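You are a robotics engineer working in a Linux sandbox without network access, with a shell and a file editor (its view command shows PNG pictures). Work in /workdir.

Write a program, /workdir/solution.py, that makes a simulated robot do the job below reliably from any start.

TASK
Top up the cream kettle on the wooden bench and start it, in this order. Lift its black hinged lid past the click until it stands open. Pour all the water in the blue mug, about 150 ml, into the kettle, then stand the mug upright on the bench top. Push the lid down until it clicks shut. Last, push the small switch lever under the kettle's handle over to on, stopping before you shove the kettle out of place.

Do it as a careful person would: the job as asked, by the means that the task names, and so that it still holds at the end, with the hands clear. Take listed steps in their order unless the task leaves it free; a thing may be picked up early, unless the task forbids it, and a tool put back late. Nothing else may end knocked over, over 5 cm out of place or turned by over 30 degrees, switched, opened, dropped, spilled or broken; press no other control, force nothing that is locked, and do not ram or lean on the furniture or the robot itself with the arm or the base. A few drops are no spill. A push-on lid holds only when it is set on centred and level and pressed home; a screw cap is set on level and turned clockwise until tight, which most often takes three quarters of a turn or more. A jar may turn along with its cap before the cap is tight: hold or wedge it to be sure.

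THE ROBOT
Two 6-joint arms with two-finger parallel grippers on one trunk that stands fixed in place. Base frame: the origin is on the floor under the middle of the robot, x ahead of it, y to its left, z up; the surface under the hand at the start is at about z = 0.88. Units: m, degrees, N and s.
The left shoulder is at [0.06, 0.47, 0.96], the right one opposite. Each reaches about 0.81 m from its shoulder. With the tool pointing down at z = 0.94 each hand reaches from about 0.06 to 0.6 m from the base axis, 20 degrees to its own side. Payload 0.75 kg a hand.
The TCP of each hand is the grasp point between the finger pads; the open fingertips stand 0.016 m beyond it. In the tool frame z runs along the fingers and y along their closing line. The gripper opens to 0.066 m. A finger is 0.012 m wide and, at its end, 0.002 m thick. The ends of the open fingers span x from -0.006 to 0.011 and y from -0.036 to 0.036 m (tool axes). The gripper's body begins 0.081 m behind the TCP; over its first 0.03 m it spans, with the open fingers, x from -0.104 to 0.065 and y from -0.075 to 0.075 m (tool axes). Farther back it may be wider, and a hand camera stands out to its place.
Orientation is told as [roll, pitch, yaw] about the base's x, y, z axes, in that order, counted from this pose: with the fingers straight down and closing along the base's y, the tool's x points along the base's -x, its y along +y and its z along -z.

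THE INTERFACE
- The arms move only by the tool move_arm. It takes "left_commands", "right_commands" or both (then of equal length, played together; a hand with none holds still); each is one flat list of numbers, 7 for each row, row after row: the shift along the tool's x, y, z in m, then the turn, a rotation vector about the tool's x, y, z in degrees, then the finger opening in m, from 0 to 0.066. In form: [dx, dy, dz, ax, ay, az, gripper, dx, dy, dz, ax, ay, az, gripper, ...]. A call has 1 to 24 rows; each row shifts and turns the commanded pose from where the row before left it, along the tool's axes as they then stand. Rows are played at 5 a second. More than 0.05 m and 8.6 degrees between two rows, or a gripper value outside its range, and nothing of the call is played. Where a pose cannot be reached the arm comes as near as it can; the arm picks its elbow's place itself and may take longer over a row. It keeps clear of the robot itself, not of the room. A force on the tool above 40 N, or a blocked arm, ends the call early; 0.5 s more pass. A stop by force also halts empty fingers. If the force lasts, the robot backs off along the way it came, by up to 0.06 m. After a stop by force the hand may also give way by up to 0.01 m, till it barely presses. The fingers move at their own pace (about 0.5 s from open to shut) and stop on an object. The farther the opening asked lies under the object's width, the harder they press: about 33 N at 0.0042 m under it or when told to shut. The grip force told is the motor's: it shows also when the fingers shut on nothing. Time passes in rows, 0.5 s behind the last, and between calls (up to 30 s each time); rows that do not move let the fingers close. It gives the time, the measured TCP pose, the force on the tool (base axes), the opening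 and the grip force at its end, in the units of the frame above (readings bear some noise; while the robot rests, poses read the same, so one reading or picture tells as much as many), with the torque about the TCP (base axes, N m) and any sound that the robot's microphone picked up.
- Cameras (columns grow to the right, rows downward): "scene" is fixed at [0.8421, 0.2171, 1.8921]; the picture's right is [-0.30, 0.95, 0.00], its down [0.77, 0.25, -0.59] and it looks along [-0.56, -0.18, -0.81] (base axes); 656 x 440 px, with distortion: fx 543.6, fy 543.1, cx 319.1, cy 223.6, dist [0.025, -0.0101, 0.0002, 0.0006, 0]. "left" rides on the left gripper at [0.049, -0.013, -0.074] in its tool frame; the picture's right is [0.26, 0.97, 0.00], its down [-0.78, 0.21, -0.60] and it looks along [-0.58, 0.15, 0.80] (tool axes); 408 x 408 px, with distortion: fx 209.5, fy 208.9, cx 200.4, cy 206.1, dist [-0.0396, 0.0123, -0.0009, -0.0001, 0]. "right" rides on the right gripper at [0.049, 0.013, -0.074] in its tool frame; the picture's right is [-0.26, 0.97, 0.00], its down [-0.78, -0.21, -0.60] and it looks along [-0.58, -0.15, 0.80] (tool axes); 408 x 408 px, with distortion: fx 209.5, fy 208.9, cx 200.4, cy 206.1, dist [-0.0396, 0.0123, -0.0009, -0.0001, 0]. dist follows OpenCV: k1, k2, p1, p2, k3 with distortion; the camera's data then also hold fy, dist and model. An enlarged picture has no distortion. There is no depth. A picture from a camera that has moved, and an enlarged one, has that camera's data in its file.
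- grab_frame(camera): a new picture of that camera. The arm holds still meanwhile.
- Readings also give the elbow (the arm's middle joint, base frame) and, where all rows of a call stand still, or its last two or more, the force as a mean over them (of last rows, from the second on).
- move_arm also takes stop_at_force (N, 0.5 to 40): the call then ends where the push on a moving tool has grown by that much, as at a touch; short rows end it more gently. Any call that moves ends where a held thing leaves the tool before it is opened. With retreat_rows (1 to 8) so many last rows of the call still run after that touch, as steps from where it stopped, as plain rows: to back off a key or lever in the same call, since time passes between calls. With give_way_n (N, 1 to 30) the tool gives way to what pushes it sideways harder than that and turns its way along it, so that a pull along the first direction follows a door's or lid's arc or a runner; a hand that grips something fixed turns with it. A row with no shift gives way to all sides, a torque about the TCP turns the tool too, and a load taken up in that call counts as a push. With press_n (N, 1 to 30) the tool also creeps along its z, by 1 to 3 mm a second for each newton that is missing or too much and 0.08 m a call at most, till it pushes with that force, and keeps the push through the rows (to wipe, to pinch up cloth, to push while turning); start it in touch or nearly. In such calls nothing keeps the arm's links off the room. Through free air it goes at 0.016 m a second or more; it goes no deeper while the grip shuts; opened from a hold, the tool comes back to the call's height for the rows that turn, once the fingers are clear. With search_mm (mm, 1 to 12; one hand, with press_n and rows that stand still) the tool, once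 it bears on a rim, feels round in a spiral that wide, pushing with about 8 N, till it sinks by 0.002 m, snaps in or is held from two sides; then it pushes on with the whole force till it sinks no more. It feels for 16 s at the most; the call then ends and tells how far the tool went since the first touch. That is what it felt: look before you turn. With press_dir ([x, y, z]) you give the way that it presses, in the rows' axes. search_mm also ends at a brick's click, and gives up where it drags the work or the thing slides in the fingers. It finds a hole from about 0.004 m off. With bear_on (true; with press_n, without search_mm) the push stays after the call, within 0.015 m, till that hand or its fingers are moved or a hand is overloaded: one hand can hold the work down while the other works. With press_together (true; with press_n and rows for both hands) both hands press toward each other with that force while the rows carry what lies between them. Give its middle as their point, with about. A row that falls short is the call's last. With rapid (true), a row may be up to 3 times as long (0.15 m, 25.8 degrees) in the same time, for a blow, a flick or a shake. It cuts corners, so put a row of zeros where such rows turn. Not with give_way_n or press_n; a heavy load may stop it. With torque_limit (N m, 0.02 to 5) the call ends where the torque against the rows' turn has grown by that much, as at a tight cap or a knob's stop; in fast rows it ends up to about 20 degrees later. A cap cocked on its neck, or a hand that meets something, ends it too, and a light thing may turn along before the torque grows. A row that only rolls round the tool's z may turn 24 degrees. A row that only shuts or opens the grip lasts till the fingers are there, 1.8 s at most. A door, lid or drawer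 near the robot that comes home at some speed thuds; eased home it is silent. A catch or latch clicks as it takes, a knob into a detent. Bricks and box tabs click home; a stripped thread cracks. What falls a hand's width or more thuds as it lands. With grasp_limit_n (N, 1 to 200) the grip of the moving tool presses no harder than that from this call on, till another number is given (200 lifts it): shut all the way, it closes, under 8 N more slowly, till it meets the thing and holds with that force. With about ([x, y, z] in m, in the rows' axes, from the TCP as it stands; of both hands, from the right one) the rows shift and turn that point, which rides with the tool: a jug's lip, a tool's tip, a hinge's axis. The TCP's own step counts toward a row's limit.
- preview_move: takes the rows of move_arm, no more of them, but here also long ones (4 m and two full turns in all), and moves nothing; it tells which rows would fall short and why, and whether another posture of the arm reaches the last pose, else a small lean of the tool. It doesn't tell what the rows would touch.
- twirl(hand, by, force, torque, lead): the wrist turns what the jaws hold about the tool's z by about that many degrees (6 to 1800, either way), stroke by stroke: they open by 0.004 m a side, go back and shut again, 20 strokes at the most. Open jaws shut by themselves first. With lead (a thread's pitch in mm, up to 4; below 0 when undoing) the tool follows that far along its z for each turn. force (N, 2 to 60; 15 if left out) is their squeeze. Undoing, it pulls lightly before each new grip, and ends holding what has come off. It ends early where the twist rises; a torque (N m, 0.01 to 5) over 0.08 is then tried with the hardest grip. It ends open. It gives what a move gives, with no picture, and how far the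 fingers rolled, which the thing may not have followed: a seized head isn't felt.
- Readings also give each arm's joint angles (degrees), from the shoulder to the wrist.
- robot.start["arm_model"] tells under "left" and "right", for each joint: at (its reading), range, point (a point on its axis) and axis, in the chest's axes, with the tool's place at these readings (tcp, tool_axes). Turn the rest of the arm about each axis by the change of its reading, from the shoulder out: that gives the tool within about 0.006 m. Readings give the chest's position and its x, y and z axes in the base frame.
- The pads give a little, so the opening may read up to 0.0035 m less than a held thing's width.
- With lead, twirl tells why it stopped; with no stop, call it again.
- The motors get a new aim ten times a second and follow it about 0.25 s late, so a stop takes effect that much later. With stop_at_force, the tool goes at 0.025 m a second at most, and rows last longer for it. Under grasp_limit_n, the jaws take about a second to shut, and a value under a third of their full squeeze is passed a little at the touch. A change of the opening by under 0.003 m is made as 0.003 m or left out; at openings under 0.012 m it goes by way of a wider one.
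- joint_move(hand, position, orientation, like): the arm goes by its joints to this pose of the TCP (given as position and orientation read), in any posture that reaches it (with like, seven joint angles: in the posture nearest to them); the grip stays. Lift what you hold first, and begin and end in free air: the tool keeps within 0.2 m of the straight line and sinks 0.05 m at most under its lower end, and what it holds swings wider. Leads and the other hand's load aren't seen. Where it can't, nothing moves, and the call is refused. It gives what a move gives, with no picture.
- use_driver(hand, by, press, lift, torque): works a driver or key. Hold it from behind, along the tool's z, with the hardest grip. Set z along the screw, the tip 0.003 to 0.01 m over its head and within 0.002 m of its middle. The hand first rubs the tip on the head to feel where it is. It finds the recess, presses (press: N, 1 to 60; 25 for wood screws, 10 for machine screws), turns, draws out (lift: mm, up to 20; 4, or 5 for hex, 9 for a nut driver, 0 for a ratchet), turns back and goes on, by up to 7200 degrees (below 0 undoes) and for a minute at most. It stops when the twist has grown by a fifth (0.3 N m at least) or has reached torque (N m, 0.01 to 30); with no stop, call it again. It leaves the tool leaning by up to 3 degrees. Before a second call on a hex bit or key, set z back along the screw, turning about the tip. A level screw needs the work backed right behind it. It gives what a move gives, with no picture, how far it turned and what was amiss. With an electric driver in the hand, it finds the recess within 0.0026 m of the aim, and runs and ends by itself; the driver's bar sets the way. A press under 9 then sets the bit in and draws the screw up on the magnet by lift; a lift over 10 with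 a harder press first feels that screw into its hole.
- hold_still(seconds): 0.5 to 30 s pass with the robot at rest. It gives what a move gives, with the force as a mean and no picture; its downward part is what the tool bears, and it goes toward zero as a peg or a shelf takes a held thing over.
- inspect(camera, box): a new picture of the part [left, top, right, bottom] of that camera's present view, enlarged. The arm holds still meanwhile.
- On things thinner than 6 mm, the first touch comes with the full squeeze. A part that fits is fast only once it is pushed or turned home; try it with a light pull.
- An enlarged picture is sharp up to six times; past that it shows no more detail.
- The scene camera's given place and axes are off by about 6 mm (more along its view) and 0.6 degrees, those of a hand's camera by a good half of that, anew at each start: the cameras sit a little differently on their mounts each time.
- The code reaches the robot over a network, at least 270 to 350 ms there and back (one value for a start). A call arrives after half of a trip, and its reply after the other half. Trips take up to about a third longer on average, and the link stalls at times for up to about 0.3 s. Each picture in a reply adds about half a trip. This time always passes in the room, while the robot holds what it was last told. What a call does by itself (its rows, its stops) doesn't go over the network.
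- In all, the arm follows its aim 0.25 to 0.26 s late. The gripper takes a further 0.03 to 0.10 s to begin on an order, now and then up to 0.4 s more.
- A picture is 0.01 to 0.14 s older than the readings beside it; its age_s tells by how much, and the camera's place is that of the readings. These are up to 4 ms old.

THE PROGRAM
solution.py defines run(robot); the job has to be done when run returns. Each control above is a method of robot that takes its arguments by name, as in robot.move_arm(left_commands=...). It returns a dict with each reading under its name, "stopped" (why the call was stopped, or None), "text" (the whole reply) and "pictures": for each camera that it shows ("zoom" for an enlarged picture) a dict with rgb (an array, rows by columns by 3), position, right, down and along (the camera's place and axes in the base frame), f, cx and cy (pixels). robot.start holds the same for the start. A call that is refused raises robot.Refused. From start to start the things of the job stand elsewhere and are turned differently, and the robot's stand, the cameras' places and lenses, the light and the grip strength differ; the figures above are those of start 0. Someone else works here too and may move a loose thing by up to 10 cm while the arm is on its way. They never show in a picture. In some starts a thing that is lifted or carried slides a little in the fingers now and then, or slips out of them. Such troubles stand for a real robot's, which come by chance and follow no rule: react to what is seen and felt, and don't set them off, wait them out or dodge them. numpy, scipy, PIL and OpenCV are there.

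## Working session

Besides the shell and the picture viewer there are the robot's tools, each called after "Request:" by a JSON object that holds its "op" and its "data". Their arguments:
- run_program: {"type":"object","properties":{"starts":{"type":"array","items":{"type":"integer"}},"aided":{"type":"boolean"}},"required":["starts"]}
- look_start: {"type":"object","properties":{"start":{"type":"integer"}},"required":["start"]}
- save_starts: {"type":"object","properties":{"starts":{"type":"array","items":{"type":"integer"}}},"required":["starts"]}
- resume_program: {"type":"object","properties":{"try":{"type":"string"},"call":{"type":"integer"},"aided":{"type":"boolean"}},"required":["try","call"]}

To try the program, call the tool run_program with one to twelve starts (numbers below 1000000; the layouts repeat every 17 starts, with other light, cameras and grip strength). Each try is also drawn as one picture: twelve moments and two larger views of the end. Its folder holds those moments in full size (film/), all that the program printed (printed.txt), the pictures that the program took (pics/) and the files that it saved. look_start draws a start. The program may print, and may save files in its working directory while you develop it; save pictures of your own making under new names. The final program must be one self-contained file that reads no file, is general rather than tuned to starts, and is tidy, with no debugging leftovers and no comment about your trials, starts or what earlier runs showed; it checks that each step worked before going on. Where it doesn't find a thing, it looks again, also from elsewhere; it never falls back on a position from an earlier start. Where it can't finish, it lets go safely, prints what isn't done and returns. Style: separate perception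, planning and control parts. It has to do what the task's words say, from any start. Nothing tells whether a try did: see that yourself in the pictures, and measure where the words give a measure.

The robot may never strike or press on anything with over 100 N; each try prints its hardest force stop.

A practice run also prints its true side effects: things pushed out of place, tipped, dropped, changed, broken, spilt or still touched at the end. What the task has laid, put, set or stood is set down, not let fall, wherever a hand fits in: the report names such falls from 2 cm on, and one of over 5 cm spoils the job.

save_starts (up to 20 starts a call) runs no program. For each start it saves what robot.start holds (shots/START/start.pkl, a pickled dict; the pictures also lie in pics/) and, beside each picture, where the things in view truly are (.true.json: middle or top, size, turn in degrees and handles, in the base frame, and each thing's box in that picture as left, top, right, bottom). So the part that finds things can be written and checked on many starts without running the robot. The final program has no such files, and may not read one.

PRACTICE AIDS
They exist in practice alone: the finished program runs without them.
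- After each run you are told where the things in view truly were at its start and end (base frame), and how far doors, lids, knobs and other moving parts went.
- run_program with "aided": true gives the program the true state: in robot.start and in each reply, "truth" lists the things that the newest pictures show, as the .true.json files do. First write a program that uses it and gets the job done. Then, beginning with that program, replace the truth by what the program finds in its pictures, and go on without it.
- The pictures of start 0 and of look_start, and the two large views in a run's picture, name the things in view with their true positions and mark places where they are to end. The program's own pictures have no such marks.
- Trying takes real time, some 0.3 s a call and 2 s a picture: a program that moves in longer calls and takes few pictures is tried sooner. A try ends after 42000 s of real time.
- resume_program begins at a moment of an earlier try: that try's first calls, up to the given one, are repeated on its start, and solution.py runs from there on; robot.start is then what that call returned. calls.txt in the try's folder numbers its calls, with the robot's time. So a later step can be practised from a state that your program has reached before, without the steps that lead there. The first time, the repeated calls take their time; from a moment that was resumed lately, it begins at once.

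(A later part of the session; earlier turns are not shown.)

```bash
cd /workdir; cat dev/base.py dev/lab2.py dev/lab3.py dev/cal.py dev/mont.py dev/tvis.py dev/tplan.py; ls runs shots
```

```text
import pickle,json,sys,os,time
for f in ['p0_head','p1_geometry','p3_edges']: exec(open(f'/workdir/dev/{f}.py').read())
from mont import montage
np.set_printoptions(suppress=True,precision=4,linewidth=160)
def draw(view,outline,s=1.5,im=None,reach=2):
    if im is None: im=cv2.resize(view.picture['rgb'],None,fx=s,fy=s,interpolation=cv2.INTER_CUBIC)
    here,across,gap,st=nearest_edges(view,outline,reach)
    fr=view.sample(view.free,here)
    for p,g,t,f in zip(here,gap,st,fr):
        c=(0,255,0) if t>0.2 and abs(g)<1.5 else ((255,0,0) if f>0.5 else (0,0,255))
        cv2.circle(im,tuple(np.round(((p+0.5)*s-0.5)*8).astype(int).tolist()),8,c,-1,cv2.LINE_AA,3)
    return im
def ray(view,uv):
    p=view.picture; K=np.array([[p['f'],0,p['cx']],[0,p.get('fy',p['f']),p['cy']],[0,0,1]])
    xy=cv2.undistortPoints(np.array(uv,float).reshape(-1,1,2),K,np.array(p.get('dist',np.zeros(5)))).reshape(-1,2)
    return np.c_[xy,np.ones(len(xy))]@view.camera[:3,:3].T
def rectify(view,frame,xr,yr,res):
    """picture resampled on the x-y plane of frame"""
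    xs=np.arange(xr[0],xr[1],res); ys=np.arange(yr[1],yr[0],-res)
    P=np.stack([*np.meshgrid(xs,ys),np.zeros((len(ys),len(xs)))],-1)
    uv=view.pixels(carry(frame,P)).astype(np.float32)
    im=cv2.remap(view.picture['rgb'],uv[...,0],uv[...,1],cv2.INTER_CUBIC)
    im=(255*(im/255.)**0.6).astype(np.uint8)
    for x in np.arange(np.ceil(xr[0]*100),xr[1]*100):
        c=int(round((x/100-xr[0])/res)); im[::4,c:c+1]=(0,255,255); cv2.putText(im,str(int(x)),(c+2,12),0,0.4,(255,0,0),1)
    for y in np.arange(np.ceil(yr[0]*100),yr[1]*100):
        r=int(round((yr[1]-y/100)/res)); im[r:r+1,::4]=(0,255,255); cv2.putText(im,str(int(y)),(2,r-2),0,0.4,(255,0,0),1)
    return im
def read_pose(r,side): return pose(r[side+'_position'],Rotation.from_euler('xyz',r[side+'_orientation'],degrees=True).as_matrix()@TOOL_DOWN)
"""experiment harness"""
from base import *
for f in ['p4_shapes','p5_find','p6_arm','p6b_plan','p7_hand','p8_job']: exec(open(f'/workdir/dev/{f}.py').read())
def truth(r): return {t['name']:t for t in r.get('truth',[])}
def true_kettle(T): 
    k=T['kettle']; return standing(np.array(k['centre'])-0.031*heading(k['yaw']),k['yaw'])
def true_mug(T): 
    k=T['mug']; return standing(np.array(k['centre'])-0.019*heading(k['yaw']),k['yaw'])
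def load(s):
    st=pickle.load(open(f'/workdir/shots/{s}/start.pkl','rb')); T={t['name']:t for t in json.load(open(f'/workdir/shots/{s}/pics/000_scene.true.json'))['things']}
    return st,T
def true_press(T): return standing(T['badge press ram']['centre'],0)
def true_bench(T,lid=0.0):
    b=Bench(); b.kettle,b.mug,b.press,b.lid=true_kettle(T),true_mug(T),true_press(T),lid; return b
"""instrumented run of the real job"""
import sys; sys.path.insert(0,'/workdir/dev')
from base import *
SRC=globals().get('SRC')
exec(open('/workdir/dev/lab2.py').read())
LOG=[]; MOVES=[]; OUT=open('trace.txt','w'); ST={'truth':{},'job':None}
def note(*a): print(*a,file=OUT,flush=True)
def mm(v): return np.round(np.asarray(v)*1000,1)
def caller(d=2):
    f=sys._getframe(d); n=[]
    while f and len(n)<2:
        c=f.f_code.co_name
        if c in Job.__dict__ and c not in('__init__',): n.append(c)
        f=f.f_back
    return n[0] if n else '-'
_call=Link.call
def call(s,name,**a):
    r=_call(s,name,**a)
    if 'truth' in r and r['truth']: ST['truth']=truth(r)
    if name in('move_arm','hold_still'):
        e=[l for l in r['text'].split('\n') if not l.startswith(('left_','right_','chest','clock','right joints','left joints','stop','the hardest','hardest'))]
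        side='left' if 'left_commands' in a else 'right'
        MOVES.append(dict(side=side,where=caller(),cmd=s.commands[side],reading={k:v for k,v in r.items() if k not in('pictures','truth')}))
        if e or r['stopped']:
            note('   !',caller(),side,r['clock'],(r['stopped'] or '')[:100],*e)
            if r['stopped'] or any('click' not in l for l in e): print('   !',caller(),side,r['clock'],(r['stopped'] or '')[:100],*[l[:100] for l in e])
    return r
Link.call=call
_look=Hand.look
def look(s):
    v=_look(s); b=ST['job'].bench
    LOG.append(dict(tag=caller(),side=s.side,pic=v.picture,camera=v.camera,tool=s.tool,read=s.read,g=s.width,mount=s.mount,q=s.link.reading[s.side+'_joint angles'],truth=ST['truth'],kettle=b.kettle,mug=b.mug,lid=b.lid,held=s.held,clock=s.link.reading['clock'])); v.log=LOG[-1]; ST['view']=v
    return v
Hand.look=look
_scene=Watch.scene
def scene(s):
    v=_scene(s); LOG.append(dict(tag=caller(),side='scene',pic=v.picture,camera=v.camera,truth=ST['truth'],lid=s.bench.lid)); v.log=LOG[-1]; return v
Watch.scene=scene
_fit=fit_shape
def fit_shape(view,shape,expected,*a):
    f=_fit(view,shape,expected,*a)
    if hasattr(view,'log'):
        L=view.log; L.update(drawn=draw(view,seen_outline(view,shape,f.pose)),fit=f.pose,at=expected,support=f.support,count=f.count)
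        sh=apart(expected@inv(f.pose)@L['tool'],L['tool']); x=''
        if L['held'] is not None and 'mug' in L['truth']:
            m=L['truth']['mug']; K=ST.get('K'); 
            c=carry(f.pose,[0.019,0,0.0475]); x=f"tilt {tilt_of(f.pose):.0f} true {m['tilt']} centre err {mm(c-L['kettle'][:3,3]-(m['centre']-K[:3,3]))} g {L['g']}"
        note(len(LOG)-1,L['clock'],L['tag'],L['side'][0],f'sup {f.support:.2f} {f.count} shift {sh[0]*1000:.1f} {sh[1]:.1f}',x)
    return f
_fk=find_kettle
def find_kettle(view,lid):
    k=_fk(view,lid); T=ST['truth']
    if 'kettle' in T: ST['K']=true_kettle(T)
    note(len(LOG)-1,'find kettle',None if k is None else (mm(k[:2,3]),round(azimuth(k[:,0]),1)),'true',(mm(ST['K'][:2,3]),T['kettle']['yaw'],T.get('kettle lid',{}).get('now')) if 'kettle' in T else None); return k
_nm=Bench.note_mug
def note_mug(s,view,seen):
    _nm(s,view,seen); T=ST['truth']
    note('    mug',mm(s.mug[:2,3]),round(azimuth(s.mug[:,0])),f'{s.handle.max():.2f}',f"err {mm((s.mug-s.kettle)[:2,3]-(true_mug(T)-ST['K'])[:2,3])} {wrap(azimuth(s.mug[:,0])-T['mug']['yaw']):.0f}" if 'mug' in T and 'K' in ST and s.kettle is not None else '')
Bench.note_mug=note_mug
_move=Hand.move
def move(s,*tools,**k):
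    _move(s,*tools,**k)
    if 'push' in k: note('    push',caller(),s.side[0],np.round(np.linalg.norm(k['push']),1),'off',mm((s.tool-tools[-1])[:3,3]),'F',np.round(s.link.reading[s.side+'_ft_force']).astype(int),'g',s.width)
Hand.move=move
_lso=lid_stands_open
def lid_stands_open(view,kettle):
    o=seen_outline(view,partial(lid_outline,LID_OPEN),kettle); note('    lid match',round(view.match(o.only(o.points[:,2]>BENCH_Z+KNOB[2]+0.02),slack=3.0),2)); return _lso(view,kettle)
_init=Job.__init__
def init(s,robot): _init(s,robot); ST['job']=s; ST['truth']=truth(robot.start)
Job.__init__=init
_run=run
def run(robot):
    try: _run(robot)
    finally: pickle.dump(LOG,open('log.pkl','wb')); pickle.dump(MOVES,open('moves.pkl','wb'))
from lab2 import *
from scipy.optimize import least_squares
def gather(run,side):
    L=pickle.load(open(f'/workdir/runs/{run}/log.pkl','rb')); s=int(run.split('start')[1]); st,T0=load(s%17); A=Arm(st,side); D=[]; K=true_kettle(T0); M=true_mug(T0)
    for i,l in enumerate(L):
        T=l['truth']
        if 'kettle' in T: K=true_kettle(T)
        if l['side']!=side or 'fit' not in l or l['support']<0.5 or l['count']<20: continue
        loc=inv(l['tool'])@l['fit']; q=A.angles(l['read'])
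        if l['held'] is not None:
            if 'mug' not in T: continue
            D.append(dict(i=i,tag=l['tag'],kind='held',q=q,p=carry(loc,[0.019,0,0.0475]),P=np.array(T['mug']['centre']),ax=loc[:3,2],tilt=T['mug']['tilt']))
        elif l['tag'] in('take_mug','stand_mug'):
            if 'mug' in T: M=true_mug(T)
            D.append(dict(i=i,tag=l['tag'],kind='mug',q=q,p=carry(loc,[0,0,0.095]),P=carry(M,[0,0,0.095]),ax=loc[:3,2]))
        else:
            z=0.04 if l['tag']=='switch_on' and l['count']<150 else (0.12 if l['count']>150 else 0.21)
            D.append(dict(i=i,tag=l['tag'],kind='kettle',q=q,p=carry(loc,[0,0,z]),P=carry(K,[0,0,z]),R=loc[:3,:3],RK=K[:3,:3]))
    return A,D
def gravity(A,q,load=0):
    e,w,t=A.joints(q); hinge=heading(q[0]+90); fore=A.forearm(q[:3]); 
    hand=w+0.1*t[:3,2]; ms=[((A.shoulder+e)/2,6),((e+w)/2,7),(hand,8),(t[:3,3],load)]
    tq=lambda o,k: sum(np.cross(p-o,-m*Z) for p,m in ms[k:])
    bendax=fore[:3,:3]@turn(Z,q[3])@Y
    return np.array([0,tq(A.shoulder,0)@hinge,tq(e,1)@hinge,tq(w,2)@fore[:3,2],tq(w,2)@bendax,0])
def model(A,d,x):
    g=gravity(A,d['q'],3 if d['kind']=='held' else 0)
    return A.joints(d['q']+x[:6]+g*x[6:12])[2]@pose(x[15:18]*1e-3,turn_by(x[12:15]))
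def res1(A,d,x):
    t=model(A,d,x); r=(carry(t,d['p'])-d['P'])*1000
    if d['kind']=='kettle': a=turn_vector(t[:3,:3]@d['R']@d['RK'].T)
    elif d['kind']=='mug': a=np.degrees(np.cross(Z,t[:3,:3]@d['ax']))
    else: a=np.array([np.degrees(np.arccos((t[:3,:3]@d['ax'])[2]))-d['tilt'],0,0])
    return r,a
def fit(A,D,sig):
    def f(x): return np.concatenate([np.r_[r/2,a/0.8] for r,a in (res1(A,d,x) for d in D)]+[x/sig])
    return least_squares(f,np.zeros(18),loss='soft_l1').x
if __name__=='__main__':
  np.set_printoptions(precision=1)
  for run in sys.argv[1:]:
    for side in SIDES:
        A,D=gather(run,side)
        for name,sig in (('none',[1e-4]*18),('offs',[3]*6+[1e-4]*12),('offs+grav',[3]*6+[1]*6+[1e-4]*6),('all',[3]*6+[1]*6+[1]*3+[3]*3)):
            x=fit(A,D,np.array(sig)); R=[res1(A,d,x) for d in D]
            print(run,side,name,len(D),'rms mm %.1f deg %.2f'%(np.sqrt(np.mean([r@r for r,a in R])),np.sqrt(np.mean([a@a for r,a in R]))),x[:6],np.round(x[7:11],2).tolist(),x[12:])
            if name=='offs+grav' and side=='right':
                for d,(r,a) in zip(D,R): print('     ',d['i'],d['tag'],d['q'].round(),r,a)
import sys,pickle,cv2,numpy as np
def montage(ims,out,cols=4,size=408,gamma=0.75,labels=None):
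    T=[]
    for i,im in enumerate(ims):
        s=size/max(im.shape[:2]); im=cv2.resize(im,None,fx=s,fy=s,interpolation=cv2.INTER_AREA if s<1 else cv2.INTER_CUBIC)
        im=(255*(im/255.)**gamma).astype(np.uint8)
        im=np.ascontiguousarray(np.pad(im,((0,size-im.shape[0]),(0,size-im.shape[1]),(0,0))))
        if labels: cv2.putText(im,str(labels[i]),(5,16),0,0.5,(255,255,0),1)
        T.append(im)
    while len(T)%cols: T.append(np.zeros_like(T[0]))
    cv2.imwrite(out,np.vstack([np.hstack(T[i:i+cols]) for i in range(0,len(T),cols)])[:,:,::-1])
if __name__=='__main__':
    L=pickle.load(open(sys.argv[1]+'/log.pkl','rb'))
    idx=eval(sys.argv[2]) if len(sys.argv)>2 else range(len(L))
    montage([L[i].get('drawn',L[i]['pic']['rgb']) for i in idx],'/workdir/tmp/a.png',cols=int(sys.argv[3]) if len(sys.argv)>3 else 4,size=int(sys.argv[4]) if len(sys.argv)>4 else 408,labels=[f"{i} {L[i]['tag']}" for i in idx])
from lab2 import *
def visible(st,side,tool,shape,at):
    v=View(st['pictures'][side]); mount=inv(read_pose(st,side))@v.camera; v.camera=tool@mount
    for f in finger_corners(np.r_[FINGER,FINGER_ROOT],WIDE): v.cover(carry(tool,f),3)
    o=seen_outline(v,shape,at); return int((v.sample(v.free,v.pixels(o.points))*v.shows(o.points)).sum()),v,mount
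for s in (0,11,8,12,5):
    st,T=load(s); b=true_bench(T); K=b.kettle; L=Arm(st,'left'); pts=obstacles(b); rot=plan_switch(L,K,pts); o=f'{s}'
    for sw,up in ((4,10),(3,4),(2,6),(2,3),(1.5,4),(1,6),(1,3),(1,1.2),(0.5,2),(0.5,4)):
        t=swung_clear(L,switch_touch(K,rot,0.012),sw,up); n,v,m=visible(st,'left',t,kettle_outline,K)
        o+=f' |{sw},{up}: n{n} {v.pixels(carry(K@switch_placing(0),SWITCH_SPOT)).astype(int)} c{clearance(L,t,pts)*1000:.0f}'
    print(o)
    b.lid=82; R=Arm(st,'right'); M=b.mug; pts=obstacles(b); p=plan_pinch(R,M,K,obstacles(b,False)); held=inv(wall_pinch(M,*p[1:]))@M; pl=plan_pouring(R,K,obstacles(b,False),held); path=pour_path(K,held,*pl[1:]); o='   '
    for stage,back in itertools.product((3,4,5),(0.06,0.12)):
        t=path[stage]@pose(-back*Z); n,v,m=visible(st,'right',t,partial(kettle_outline,lid=82),K); o+=f' |{stage},{back}: n{n} c{clearance(R,t,pts)*1000:.0f} {R.angles(t)[3:].astype(int)}'
    print(o); o='   '
    for dist,dip,roll,sw in ((0.3,20,-70,0),(0.3,20,70,0),(0.3,25,-90,-20),(0.3,25,-90,20),(0.3,30,-90,-10),(0.28,15,-90,-10)):
        e=m[:3,3]; tg=carry(K,0.2*Z); t=placed(e+dist*unit(TIP_EDGE-e),tg,aim(R.bearing(tg)+sw,dip,roll)); n,v,m=visible(st,'right',t,partial(kettle_outline,lid=82),K); o+=f' |{dip},{roll},{sw}: n{n} c{clearance(R,t,pts)*1000:.0f} {R.angles(t).astype(int)}'
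    print(o)
from lab2 import *
for s in eval(sys.argv[1]):
    st,T=load(s); b=true_bench(T,82); K,M=b.kettle,b.mug; R=Arm(st,'right'); L=Arm(st,'left'); t=time.time()
    pts=obstacles(b,False); o=plan_pinch(R,M,K,pts); G=wall_pinch(M,*o[1:]); held=inv(G)@M; pl=plan_pouring(R,K,pts,held); path=pour_path(K,held,*pl[1:])
    A=np.array([R.angles(p) for p in path]); t1=time.time()-t
    r=plan_route(R,pose(0.05*Z)@G,path[0],pts,0,held); rp=stepped([pose(0.05*Z)@G,*r],0.01,5)
    b.lid=0; t=time.time(); p2=obstacles(b); rot=plan_switch(L,K,p2); S=switch_touch(K,rot,-0.011); e,w,_=L.joints(L.angles(S))
    print(s,'%.2f sw %d dip %d h %d room %.3f'%(o.cost,o.bearing-R.bearing(M[:3,3]),o.dip,wrap(azimuth(M[:,0])-o.bearing+90),clearance(R,G,pts,0.035)),'| route %d room %.3f str %.2f'%(len(r),min(clearance(R,p,pts,0,held) for p in rp),max(R.stretch(p) for p in rp)),'| pour %.2f aside %d swerve %d str %.2f room %.3f'%(pl.cost,wrap(pl.lip_angle-azimuth(-inv(held)[:3,3])),pl.direction-R.bearing(K[:3,3])-90,max(R.stretch(p) for p in path),min(clearance(R,p,pts,0.01) for p in path)),A[-1,3:].round(),'| sw %d dip %d str %.3f room %.3f h %.3f'%(azimuth(rot[:,2])-L.bearing(S[:3,3]),-np.degrees(np.arcsin(rot[2,2])),L.stretch(S),clearance(L,S,p2),0.4*e[2]+0.6*w[2]),'%.1f %.1f'%(t1,time.time()-t))
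runs:
002_start0
003_start0
004_start0
005_start8
006_start0
007_start13
007_start7
008_start0
009_start0
010_start0
011_start0
012_start0
013_start0
014_start0
014_start11
014_start8
015_start0
015_start11

shots:
0
1
10
11
12
13
14
15
16
2
3
4
5
6
7
8
9
```

```bash
cd /workdir; ls runs/015_start0 runs/015_start0/pics | head -100; cat runs/015_start0/trace.txt | cut -c1-200 | head -230
```

```text
runs/015_start0:
calls.txt
film
film.png
log.pkl
moves.pkl
pics
printed.txt
solution.py
trace.txt

runs/015_start0/pics:
000_left.json
000_left.png
000_right.json
000_right.png
000_scene.json
000_scene.png
001_scene.json
001_scene.png
003_right.json
003_right.png
006_left.json
006_left.png
008_right.json
008_right.png
011_right.json
011_right.png
017_left.json
017_left.png
019_left.json
019_left.png
037_left.json
037_left.png
038_scene.json
038_scene.png
040_right.json
040_right.png
041_scene.json
041_scene.png
043_right.json
043_right.png
046_right.json
046_right.png
048_right.json
048_right.png
057_right.json
057_right.png
062_right.json
062_right.png
065_right.json
065_right.png
067_right.json
067_right.png
070_right.json
070_right.png
072_right.json
072_right.png
075_right.json
075_right.png
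079_right.json
079_right.png
082_right.json
082_right.png
086_right.json
086_right.png
096_right.json
096_right.png
098_right.json
098_right.png
099_scene.json
099_scene.png
101_left.json
101_left.png
105_left.json
105_left.png
107_left.json
107_left.png
120_scene.json
120_scene.png
122_left.json
122_left.png
126_left.json
126_left.png
128_scene.json
128_scene.png
130_left.json
130_left.png
134_left.json
134_left.png
136_scene.json
136_scene.png
138_left.json
138_left.png
141_left.json
141_left.png
143_scene.json
143_scene.png
145_left.json
145_left.png
-1 find kettle (array([ 446.6, -116.8]), np.float64(90.5)) true (array([ 450., -108.]), 90.0, -0.0)
    mug [ 365.4 -320.8] -97 0.38 err [-1.9 -3.9] -2
0 find kettle (array([ 446.6, -116.8]), np.float64(90.5)) true (array([ 450., -108.]), 90.0, -0.0)
1 6.3 get_ready r sup 0.90 307 shift 12.1 5.2 
2 11.4 get_ready l sup 0.79 297 shift 6.7 2.7 
3 14.2 hold_kettle r sup 0.77 117 shift 10.6 2.8 
4 16.8 hold_kettle r sup 0.86 96 shift 2.7 0.5 
    push press_rim r 8.0 off [1.1 0.5 2.9] F [ 8  9 26] g 0.0
5 23.7 take_knob l sup 0.80 56 shift 4.5 1.1 
6 26.6 take_knob l sup 0.57 74 shift 3.1 0.1 
    push unlatch_lid l 1.0 off [-0.8  0.2 -2.4] F [-13  17 -12] g 0.0227
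    push unlatch_lid l 2.5 off [-0.7  0.1 -2.5] F [ 2 -6 -2] g 0.0227
    push unlatch_lid l 4.0 off [-0.8 -0.1 -2.5] F [ 2 -6 -4] g 0.0227
    push unlatch_lid l 5.5 off [-0.8 -0.2 -2.3] F [  6 -12  -2] g 0.0227
    push unlatch_lid l 7.0 off [ 0.7  3.3 12.8] F [ -3   2 -11] g 0.0227
7 48.0 open_lid l sup 0.73 307 shift 11.3 1.7 
    lid match 0.45
8 find kettle (array([ 447.1, -117.1]), np.float64(89.4)) true (array([ 450.5, -108. ]), 89.0, 81.8)
9 52.7 get_ready r sup 0.83 292 shift 14.5 2.6 
    mug [ 365.1 -321. ] -97 0.78 err [-2.2 -3.9] -2
11 56.3 take_mug r sup 0.91 162 shift 7.5 1.9 
    mug [ 358.2 -322.6] -94 1.41 err [-9.  -5.5] 1
12 60.7 take_mug r sup 0.89 62 shift 15.3 3.2 
    mug [ 343.1 -325. ] -94 1.41 err [-24.2  -7.8] 1
13 62.8 take_mug r sup 0.97 101 shift 10.2 1.7 
    mug [ 351.5 -319.8] -94 1.41 err [-15.8  -2.7] 1
14 71.9 take_mug r sup 0.83 56 shift 2.7 3.4 tilt 2 true 3 centre err [-13.9  -3.3  -2.5] g 0.0067
15 81.3 pour r sup 0.90 64 shift 0.3 0.8 tilt 24 true 23 centre err [-5.9  1.5  5.9] g 0.0064
16 85.0 pour r sup 0.91 65 shift 0.1 0.2 tilt 42 true 40 centre err [-4.8  4.1  9.9] g 0.0064
17 87.5 pour r sup 0.81 58 shift 0.1 0.3 tilt 51 true 49 centre err [-4.3  6.2 11.5] g 0.0064
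18 90.3 pour r sup 0.76 55 shift 0.1 0.1 tilt 61 true 59 centre err [-5.   9.4 11.9] g 0.0064
19 93.0 pour r sup 0.73 53 shift 0.1 0.3 tilt 73 true 70 centre err [-6.2 13.9 13.3] g 0.0064
20 95.9 pour r sup 0.82 60 shift 0.4 0.9 tilt 86 true 83 centre err [-7.9 19.4 15.5] g 0.0064
21 102.9 pour r sup 0.80 58 shift 0.6 0.8 tilt 108 true 105 centre err [-13.2  24.   17.2] g 0.0064
22 109.0 release_mug r sup 0.92 67 shift 0.8 1.7 tilt 24 true 23 centre err [-5.5  2.3  5.7] g 0.0061
23 117.2 release_mug r sup 0.89 66 shift 0.2 0.7 tilt 1 true 1 centre err [-11.2  -5.3  -0.6] g 0.0061
24 129.1 stand_mug r sup 0.92 163 shift 10.5 4.9 
    mug [ 360.1 -321.5] -95 2.07 err [-8.8 -5.2] 5
26 find kettle (array([ 447.1, -117. ]), np.float64(89.4)) true (array([ 450.5, -108. ]), 89.0, 81.8)
27 135.2 get_ready l sup 0.78 296 shift 3.4 1.0 
28 139.8 take_knob l sup 0.62 55 shift 5.9 2.0 
29 142.6 take_knob l sup 0.67 68 shift 4.0 1.8 
    push shut_lid l 0.0 off [-0.6  0.3  6.3] F [ 3 -2 10] g 0.0205
    push shut_lid l 2.0 off [-0.4 -0.   5.9] F [ 1 -2 14] g 0.0205
    push shut_lid l 4.0 off [-0.4 -0.3  4.4] F [-1 -2 13] g 0.0205
   ! shut_lid left 153.9  heard: click
    push shut_lid l 6.0 off [-0.6 -0.6  2.8] F [  9 -17  24] g 0.0205
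30 find kettle (array([ 446.1, -116.4]), np.float64(90.1)) true (array([ 448.5, -106. ]), 89.0, -0.0)
31 162.1 get_ready l sup 0.78 293 shift 8.0 2.6 
32 168.7 switch_on l sup 0.03 1 shift 8.2 2.1 
33 find kettle (array([ 445.7, -116.6]), np.float64(90.1)) true (array([ 448.5, -106. ]), 89.0, -0.0)
34 176.6 get_ready l sup 0.73 276 shift 2.4 0.6 
35 183.3 switch_on l sup 0.93 3 shift 0.3 0.1 
36 find kettle (array([ 445.8, -116.5]), np.float64(90.2)) true (array([ 448.5, -106. ]), 89.0, -0.0)
37 191.1 get_ready l sup 0.73 275 shift 1.3 0.5 
38 196.8 switch_on l sup 1.00 4 shift 1.0 0.2 
39 find kettle (array([ 445.6, -116.4]), np.float64(90.1)) true (array([ 448.5, -106. ]), 89.0, -0.0)
40 204.7 get_ready l sup 0.78 295 shift 3.7 0.7 
41 211.2 switch_on l sup 0.05 2 shift 8.2 2.1 
```

View /workdir/runs/015_start0/film.png

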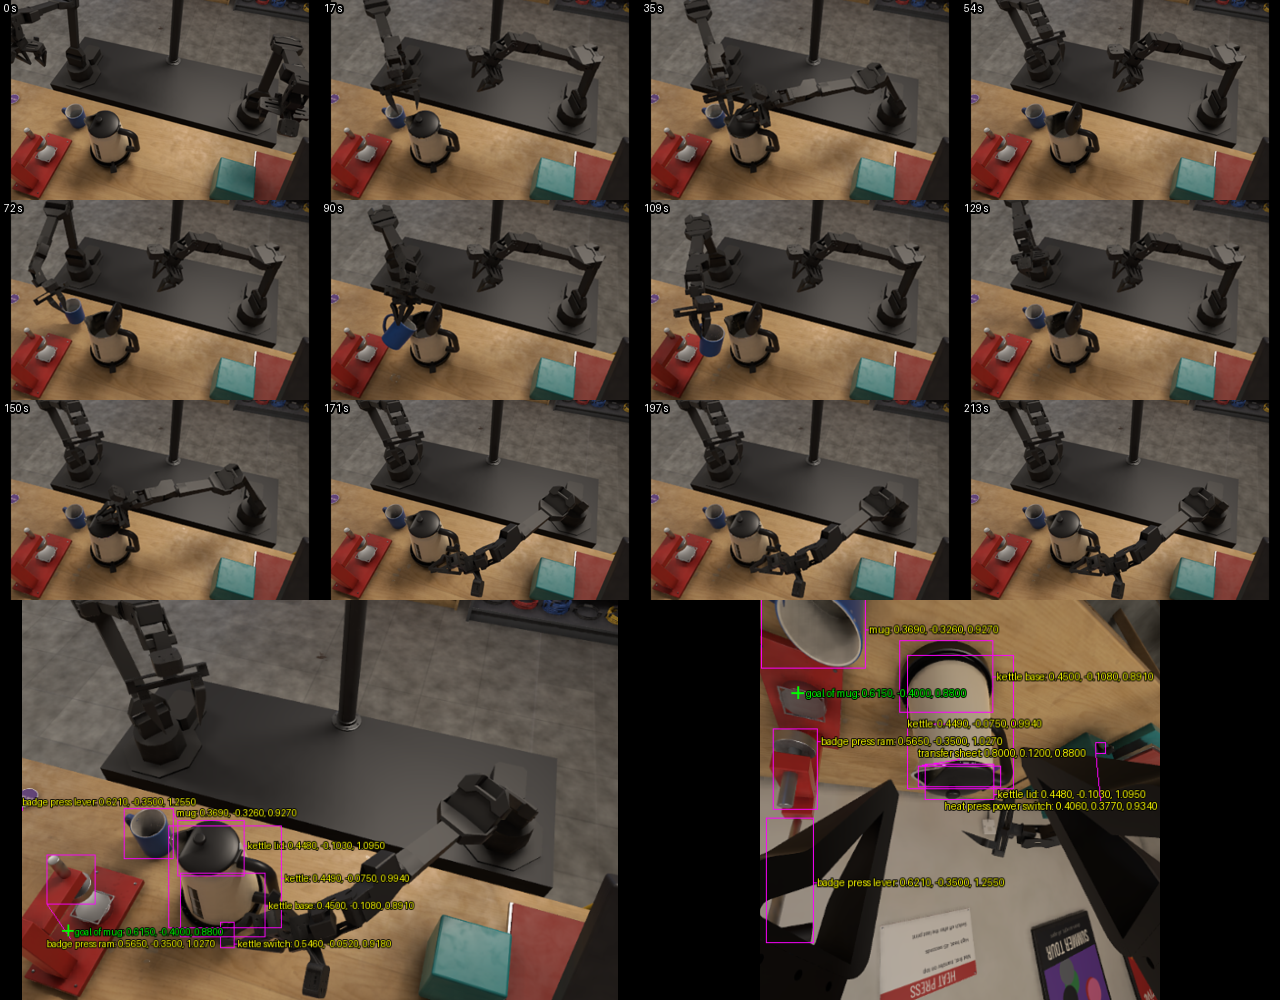

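```bash
cd /workdir; python3 dev/mont.py runs/015_start0 "[1,2,3,4,5,6,7,11,13,14,18,21,28,29,31,32]" 4 380; cd dev; python3 cal.py 015_start0 015_start11 2>&1 | cut -c1-170
```

```text
015_start0 left none 11 rms mm 8.2 deg 3.00 [-0.  0.  0. -0.  0. -0.] [0.0, 0.0, -0.0, 0.0] [ 0.  0. -0.  0. -0. -0.]
015_start0 left offs 11 rms mm 1.9 deg 0.83 [ 0.7 -0.4  0.1 -1.5  0.7 -1.6] [-0.0, -0.0, -0.0, -0.0] [-0. -0. -0.  0.  0.  0.]
015_start0 left offs+grav 11 rms mm 1.9 deg 0.73 [ 0.7 -0.8  1.5 -1.5  0.5 -1.5] [0.05, -0.27, -0.63, -0.06] [ 0. -0. -0.  0.  0.  0.]
015_start0 left all 11 rms mm 1.8 deg 0.69 [ 0.6 -0.8  1.2 -1.6  0.5 -1.4] [0.04, -0.18, -0.5, -0.05] [-0.1 -0.1 -0.1 -0.2  1.7  0.3]
015_start0 right none 18 rms mm 16.8 deg 3.74 [-0. -0. -0.  0. -0.  0.] [0.0, -0.0, 0.0, -0.0] [-0. -0.  0. -0.  0.  0.]
015_start0 right offs 18 rms mm 3.1 deg 1.12 [-1.8 -0.7  0.4  4.9 -1.2 -2.4] [0.0, 0.0, -0.0, -0.0] [-0. -0. -0.  0. -0.  0.]
015_start0 right offs+grav 18 rms mm 2.9 deg 1.14 [-1.8 -0.9  0.4  5.  -1.2 -2.4] [0.03, 0.01, -0.28, -0.28] [-0. -0. -0.  0. -0.  0.]
      1 get_ready [ 53. -17.  84.  -7.  79.  10.] [ 0.6 -1.1 -3.1] [-0.  -0.4 -1. ]
      3 hold_kettle [ 43. -12. 103. -20.  28.  18.] [-0.2  1.8 -1.2] [-0.2  0.  -1. ]
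      4 hold_kettle [ 42.  -1. 100. -15.  19.  14.] [ 0.7  0.3 -1.2] [-0.6 -0.1 -1.7]
      9 get_ready [ 59. -13.  82. -12.  79.  14.] [ 1.8  0.  -2.9] [-0.2  0.2 -0.7]
      11 take_mug [ 38. -16.  99.  -7.  86.  15.] [-3.8  0.1  3.3] [ 0.1 -1.7  0. ]
      12 take_mug [ -2.  -9. 104.  39.  65. -77.] [-1.9 -3.3  6.1] [ 0.1 -3.   0. ]
      13 take_mug [  7.  -3. 113.  43.  52. -79.] [ 0.2 -0.7  2.6] [-0.  -0.6  0. ]
      14 take_mug [  8.  -1. 110.  41.  52. -76.] [-0.1 -0.2 -0.1] [-0.1  0.   0. ]
      15 pour [ 32.  26.  55. -11.  55. -20.] [-0.1  0.3  2. ] [-0.1  0.   0. ]
      16 pour [ 44.  23.  55. -34.  57. -12.] [-0.4  0.7  0.5] [0.3 0.  0. ]
      17 pour [ 46.  21.  63. -44.  50. -11.] [0.  0.3 0.5] [0.6 0.  0. ]
      18 pour [ 48.  18.  71. -56.  42.  -8.] [-0.4  0.5 -0.7] [0.1 0.  0. ]
      19 pour [ 50.  16.  81. -77.  35.   4.] [-0.6  0.6 -1.5] [0.4 0.  0. ]
      20 pour [  52.   14.   89. -104.   36.   21.] [ 0.1  0.6 -1.9] [0.5 0.  0. ]
      21 pour [  55.   15.   96. -131.   50.   31.] [ 0.1 -0.6 -1.3] [0.2 0.  0. ]
      22 release_mug [ 32.  26.  55. -12.  55. -20.] [0.5 0.9 1.7] [-0.1  0.   0. ]
      23 release_mug [  8.   0. 105.  35.  59. -71.] [1.5 0.2 1.8] [0.4 0.  0. ]
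      24 stand_mug [ 39. -16. 101.  -5.  88.  15.] [-3.7 -0.3  1.7] [-0.  -1.9  0. ]
015_start0 right all 18 rms mm 2.6 deg 0.99 [-1.7 -1.3  0.1  4.6 -1.  -2.3] [0.05, 0.15, -0.07, -0.24] [-0.7 -0.  -0.2 -1.  -1.3  2.1]
015_start11 left none 8 rms mm 15.1 deg 2.38 [-0. -0. -0. -0. -0.  0.] [-0.0, -0.0, -0.0, -0.0] [ 0. -0.  0. -0. -0. -0.]
015_start11 left offs 8 rms mm 1.6 deg 0.81 [ 1.  -0.5  0.3 -2.5 -0.   3.2] [0.0, 0.0, -0.0, 0.0] [ 0.  0.  0. -0. -0. -0.]
015_start11 left offs+grav 8 rms mm 1.6 deg 0.79 [ 1.  -0.6 -0.4 -2.5 -0.1  3.3] [0.0, 0.21, -0.3, -0.12] [ 0.  0.  0. -0. -0. -0.]
015_start11 left all 8 rms mm 1.5 deg 0.68 [ 1.  -0.8 -0.2 -2.3 -0.1  3. ] [0.05, 0.2, -0.44, -0.1] [ 0.3  0.1  0.2 -1.9 -0.4 -0.3]
015_start11 right none 18 rms mm 11.5 deg 1.83 [ 0.  0.  0. -0.  0.  0.] [0.0, 0.0, -0.0, 0.0] [ 0.  0.  0. -0. -0.  0.]
015_start11 right offs 18 rms mm 6.4 deg 0.98 [ 0.7  2.  -2.2 -2.   1.7  1.6] [-0.0, -0.0, -0.0, -0.0] [-0. -0.  0. -0.  0.  0.]
015_start11 right offs+grav 18 rms mm 4.8 deg 0.85 [ 0.5  1.3  1.8 -1.6  1.1  1.6] [0.11, -0.78, -1.17, -0.84] [-0. -0.  0. -0.  0.  0.]
      1 get_ready [50.  2. 66. -5. 78.  7.] [ 0.9  0.7 -6.5] [-0.4 -0.  -1.1]
      3 hold_kettle [42.  1. 91. -6. 25.  8.] [ 1.1  3.8 -0.6] [ 0.2  0.1 -1. ]
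      4 hold_kettle [ 42.  12.  86. -12.  19.  14.] [ 0.6  3.6 -4.2] [ 0.   0.1 -0.8]
      9 get_ready [51. -2. 70. -5. 76.  9.] [ 1.3  1.6 -1.2] [ 0.   0.5 -0.7]
      11 take_mug [ 40. -14.  94.   0.  87.   6.] [-3.  -1.5  3.8] [ 0.1 -1.5  0. ]
      12 take_mug [  1.  -4. 105.  56.  70. -91.] [-0.2 -4.3  1.9] [ 1.  -0.5  0. ]
      13 take_mug [   9.    4.  109.   62.   57. -100.] [-0.2 -4.2 -1.1] [ 0.1 -0.4  0. ]
      14 take_mug [ 10.   4. 108.  60.  56. -98.] [ 6.  -6.4  2.6] [0.6 0.  0. ]
      15 pour [ 36.  30.  52. -24.  42.   0.] [-0.2 -1.3  0.1] [0.5 0.  0. ]
      16 pour [ 46.  30.  50. -49.  47.   7.] [-1.6  0.7 -0.9] [1.1 0.  0. ]
      17 pour [ 48.  29.  56. -63.  41.  10.] [-2.8  0.6  0.1] [-0.  0.  0.]
      18 pour [ 49.  28.  64. -81.  35.  19.] [-2.2  0.5 -0.9] [0.3 0.  0. ]
      19 pour [  50.   27.   71. -105.   33.   32.] [-2.7 -1.6  0. ] [-0.3  0.   0. ]
      20 pour [  51.   27.   77. -127.   38.   42.] [-3.  -1.1  1.1] [0.7 0.  0. ]
      21 pour [  53.   28.   80. -147.   49.   41.] [-5.  -0.2 -1.5] [-0.2  0.   0. ]
      22 release_mug [ 37.  31.  52. -25.  42.   2.] [ 0.3 -0.5  0.5] [-0.6  0.   0. ]
      23 release_mug [ 10.   3. 107.  58.  57. -99.] [ 8.2 -0.1  2.5] [-0.5  0.   0. ]
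      24 stand_mug [ 42. -15.  96.  -3.  85.   7.] [-3.1 -1.6  3.4] [ 0.1 -1.5  0. ]
015_start11 right all 18 rms mm 3.2 deg 0.89 [ 0.4  0.2  0.9 -1.8  1.   1.1] [0.11, -0.38, -0.47, -0.35] [-0.3  0.3  0.1 -3.   1.6  6.4]
```

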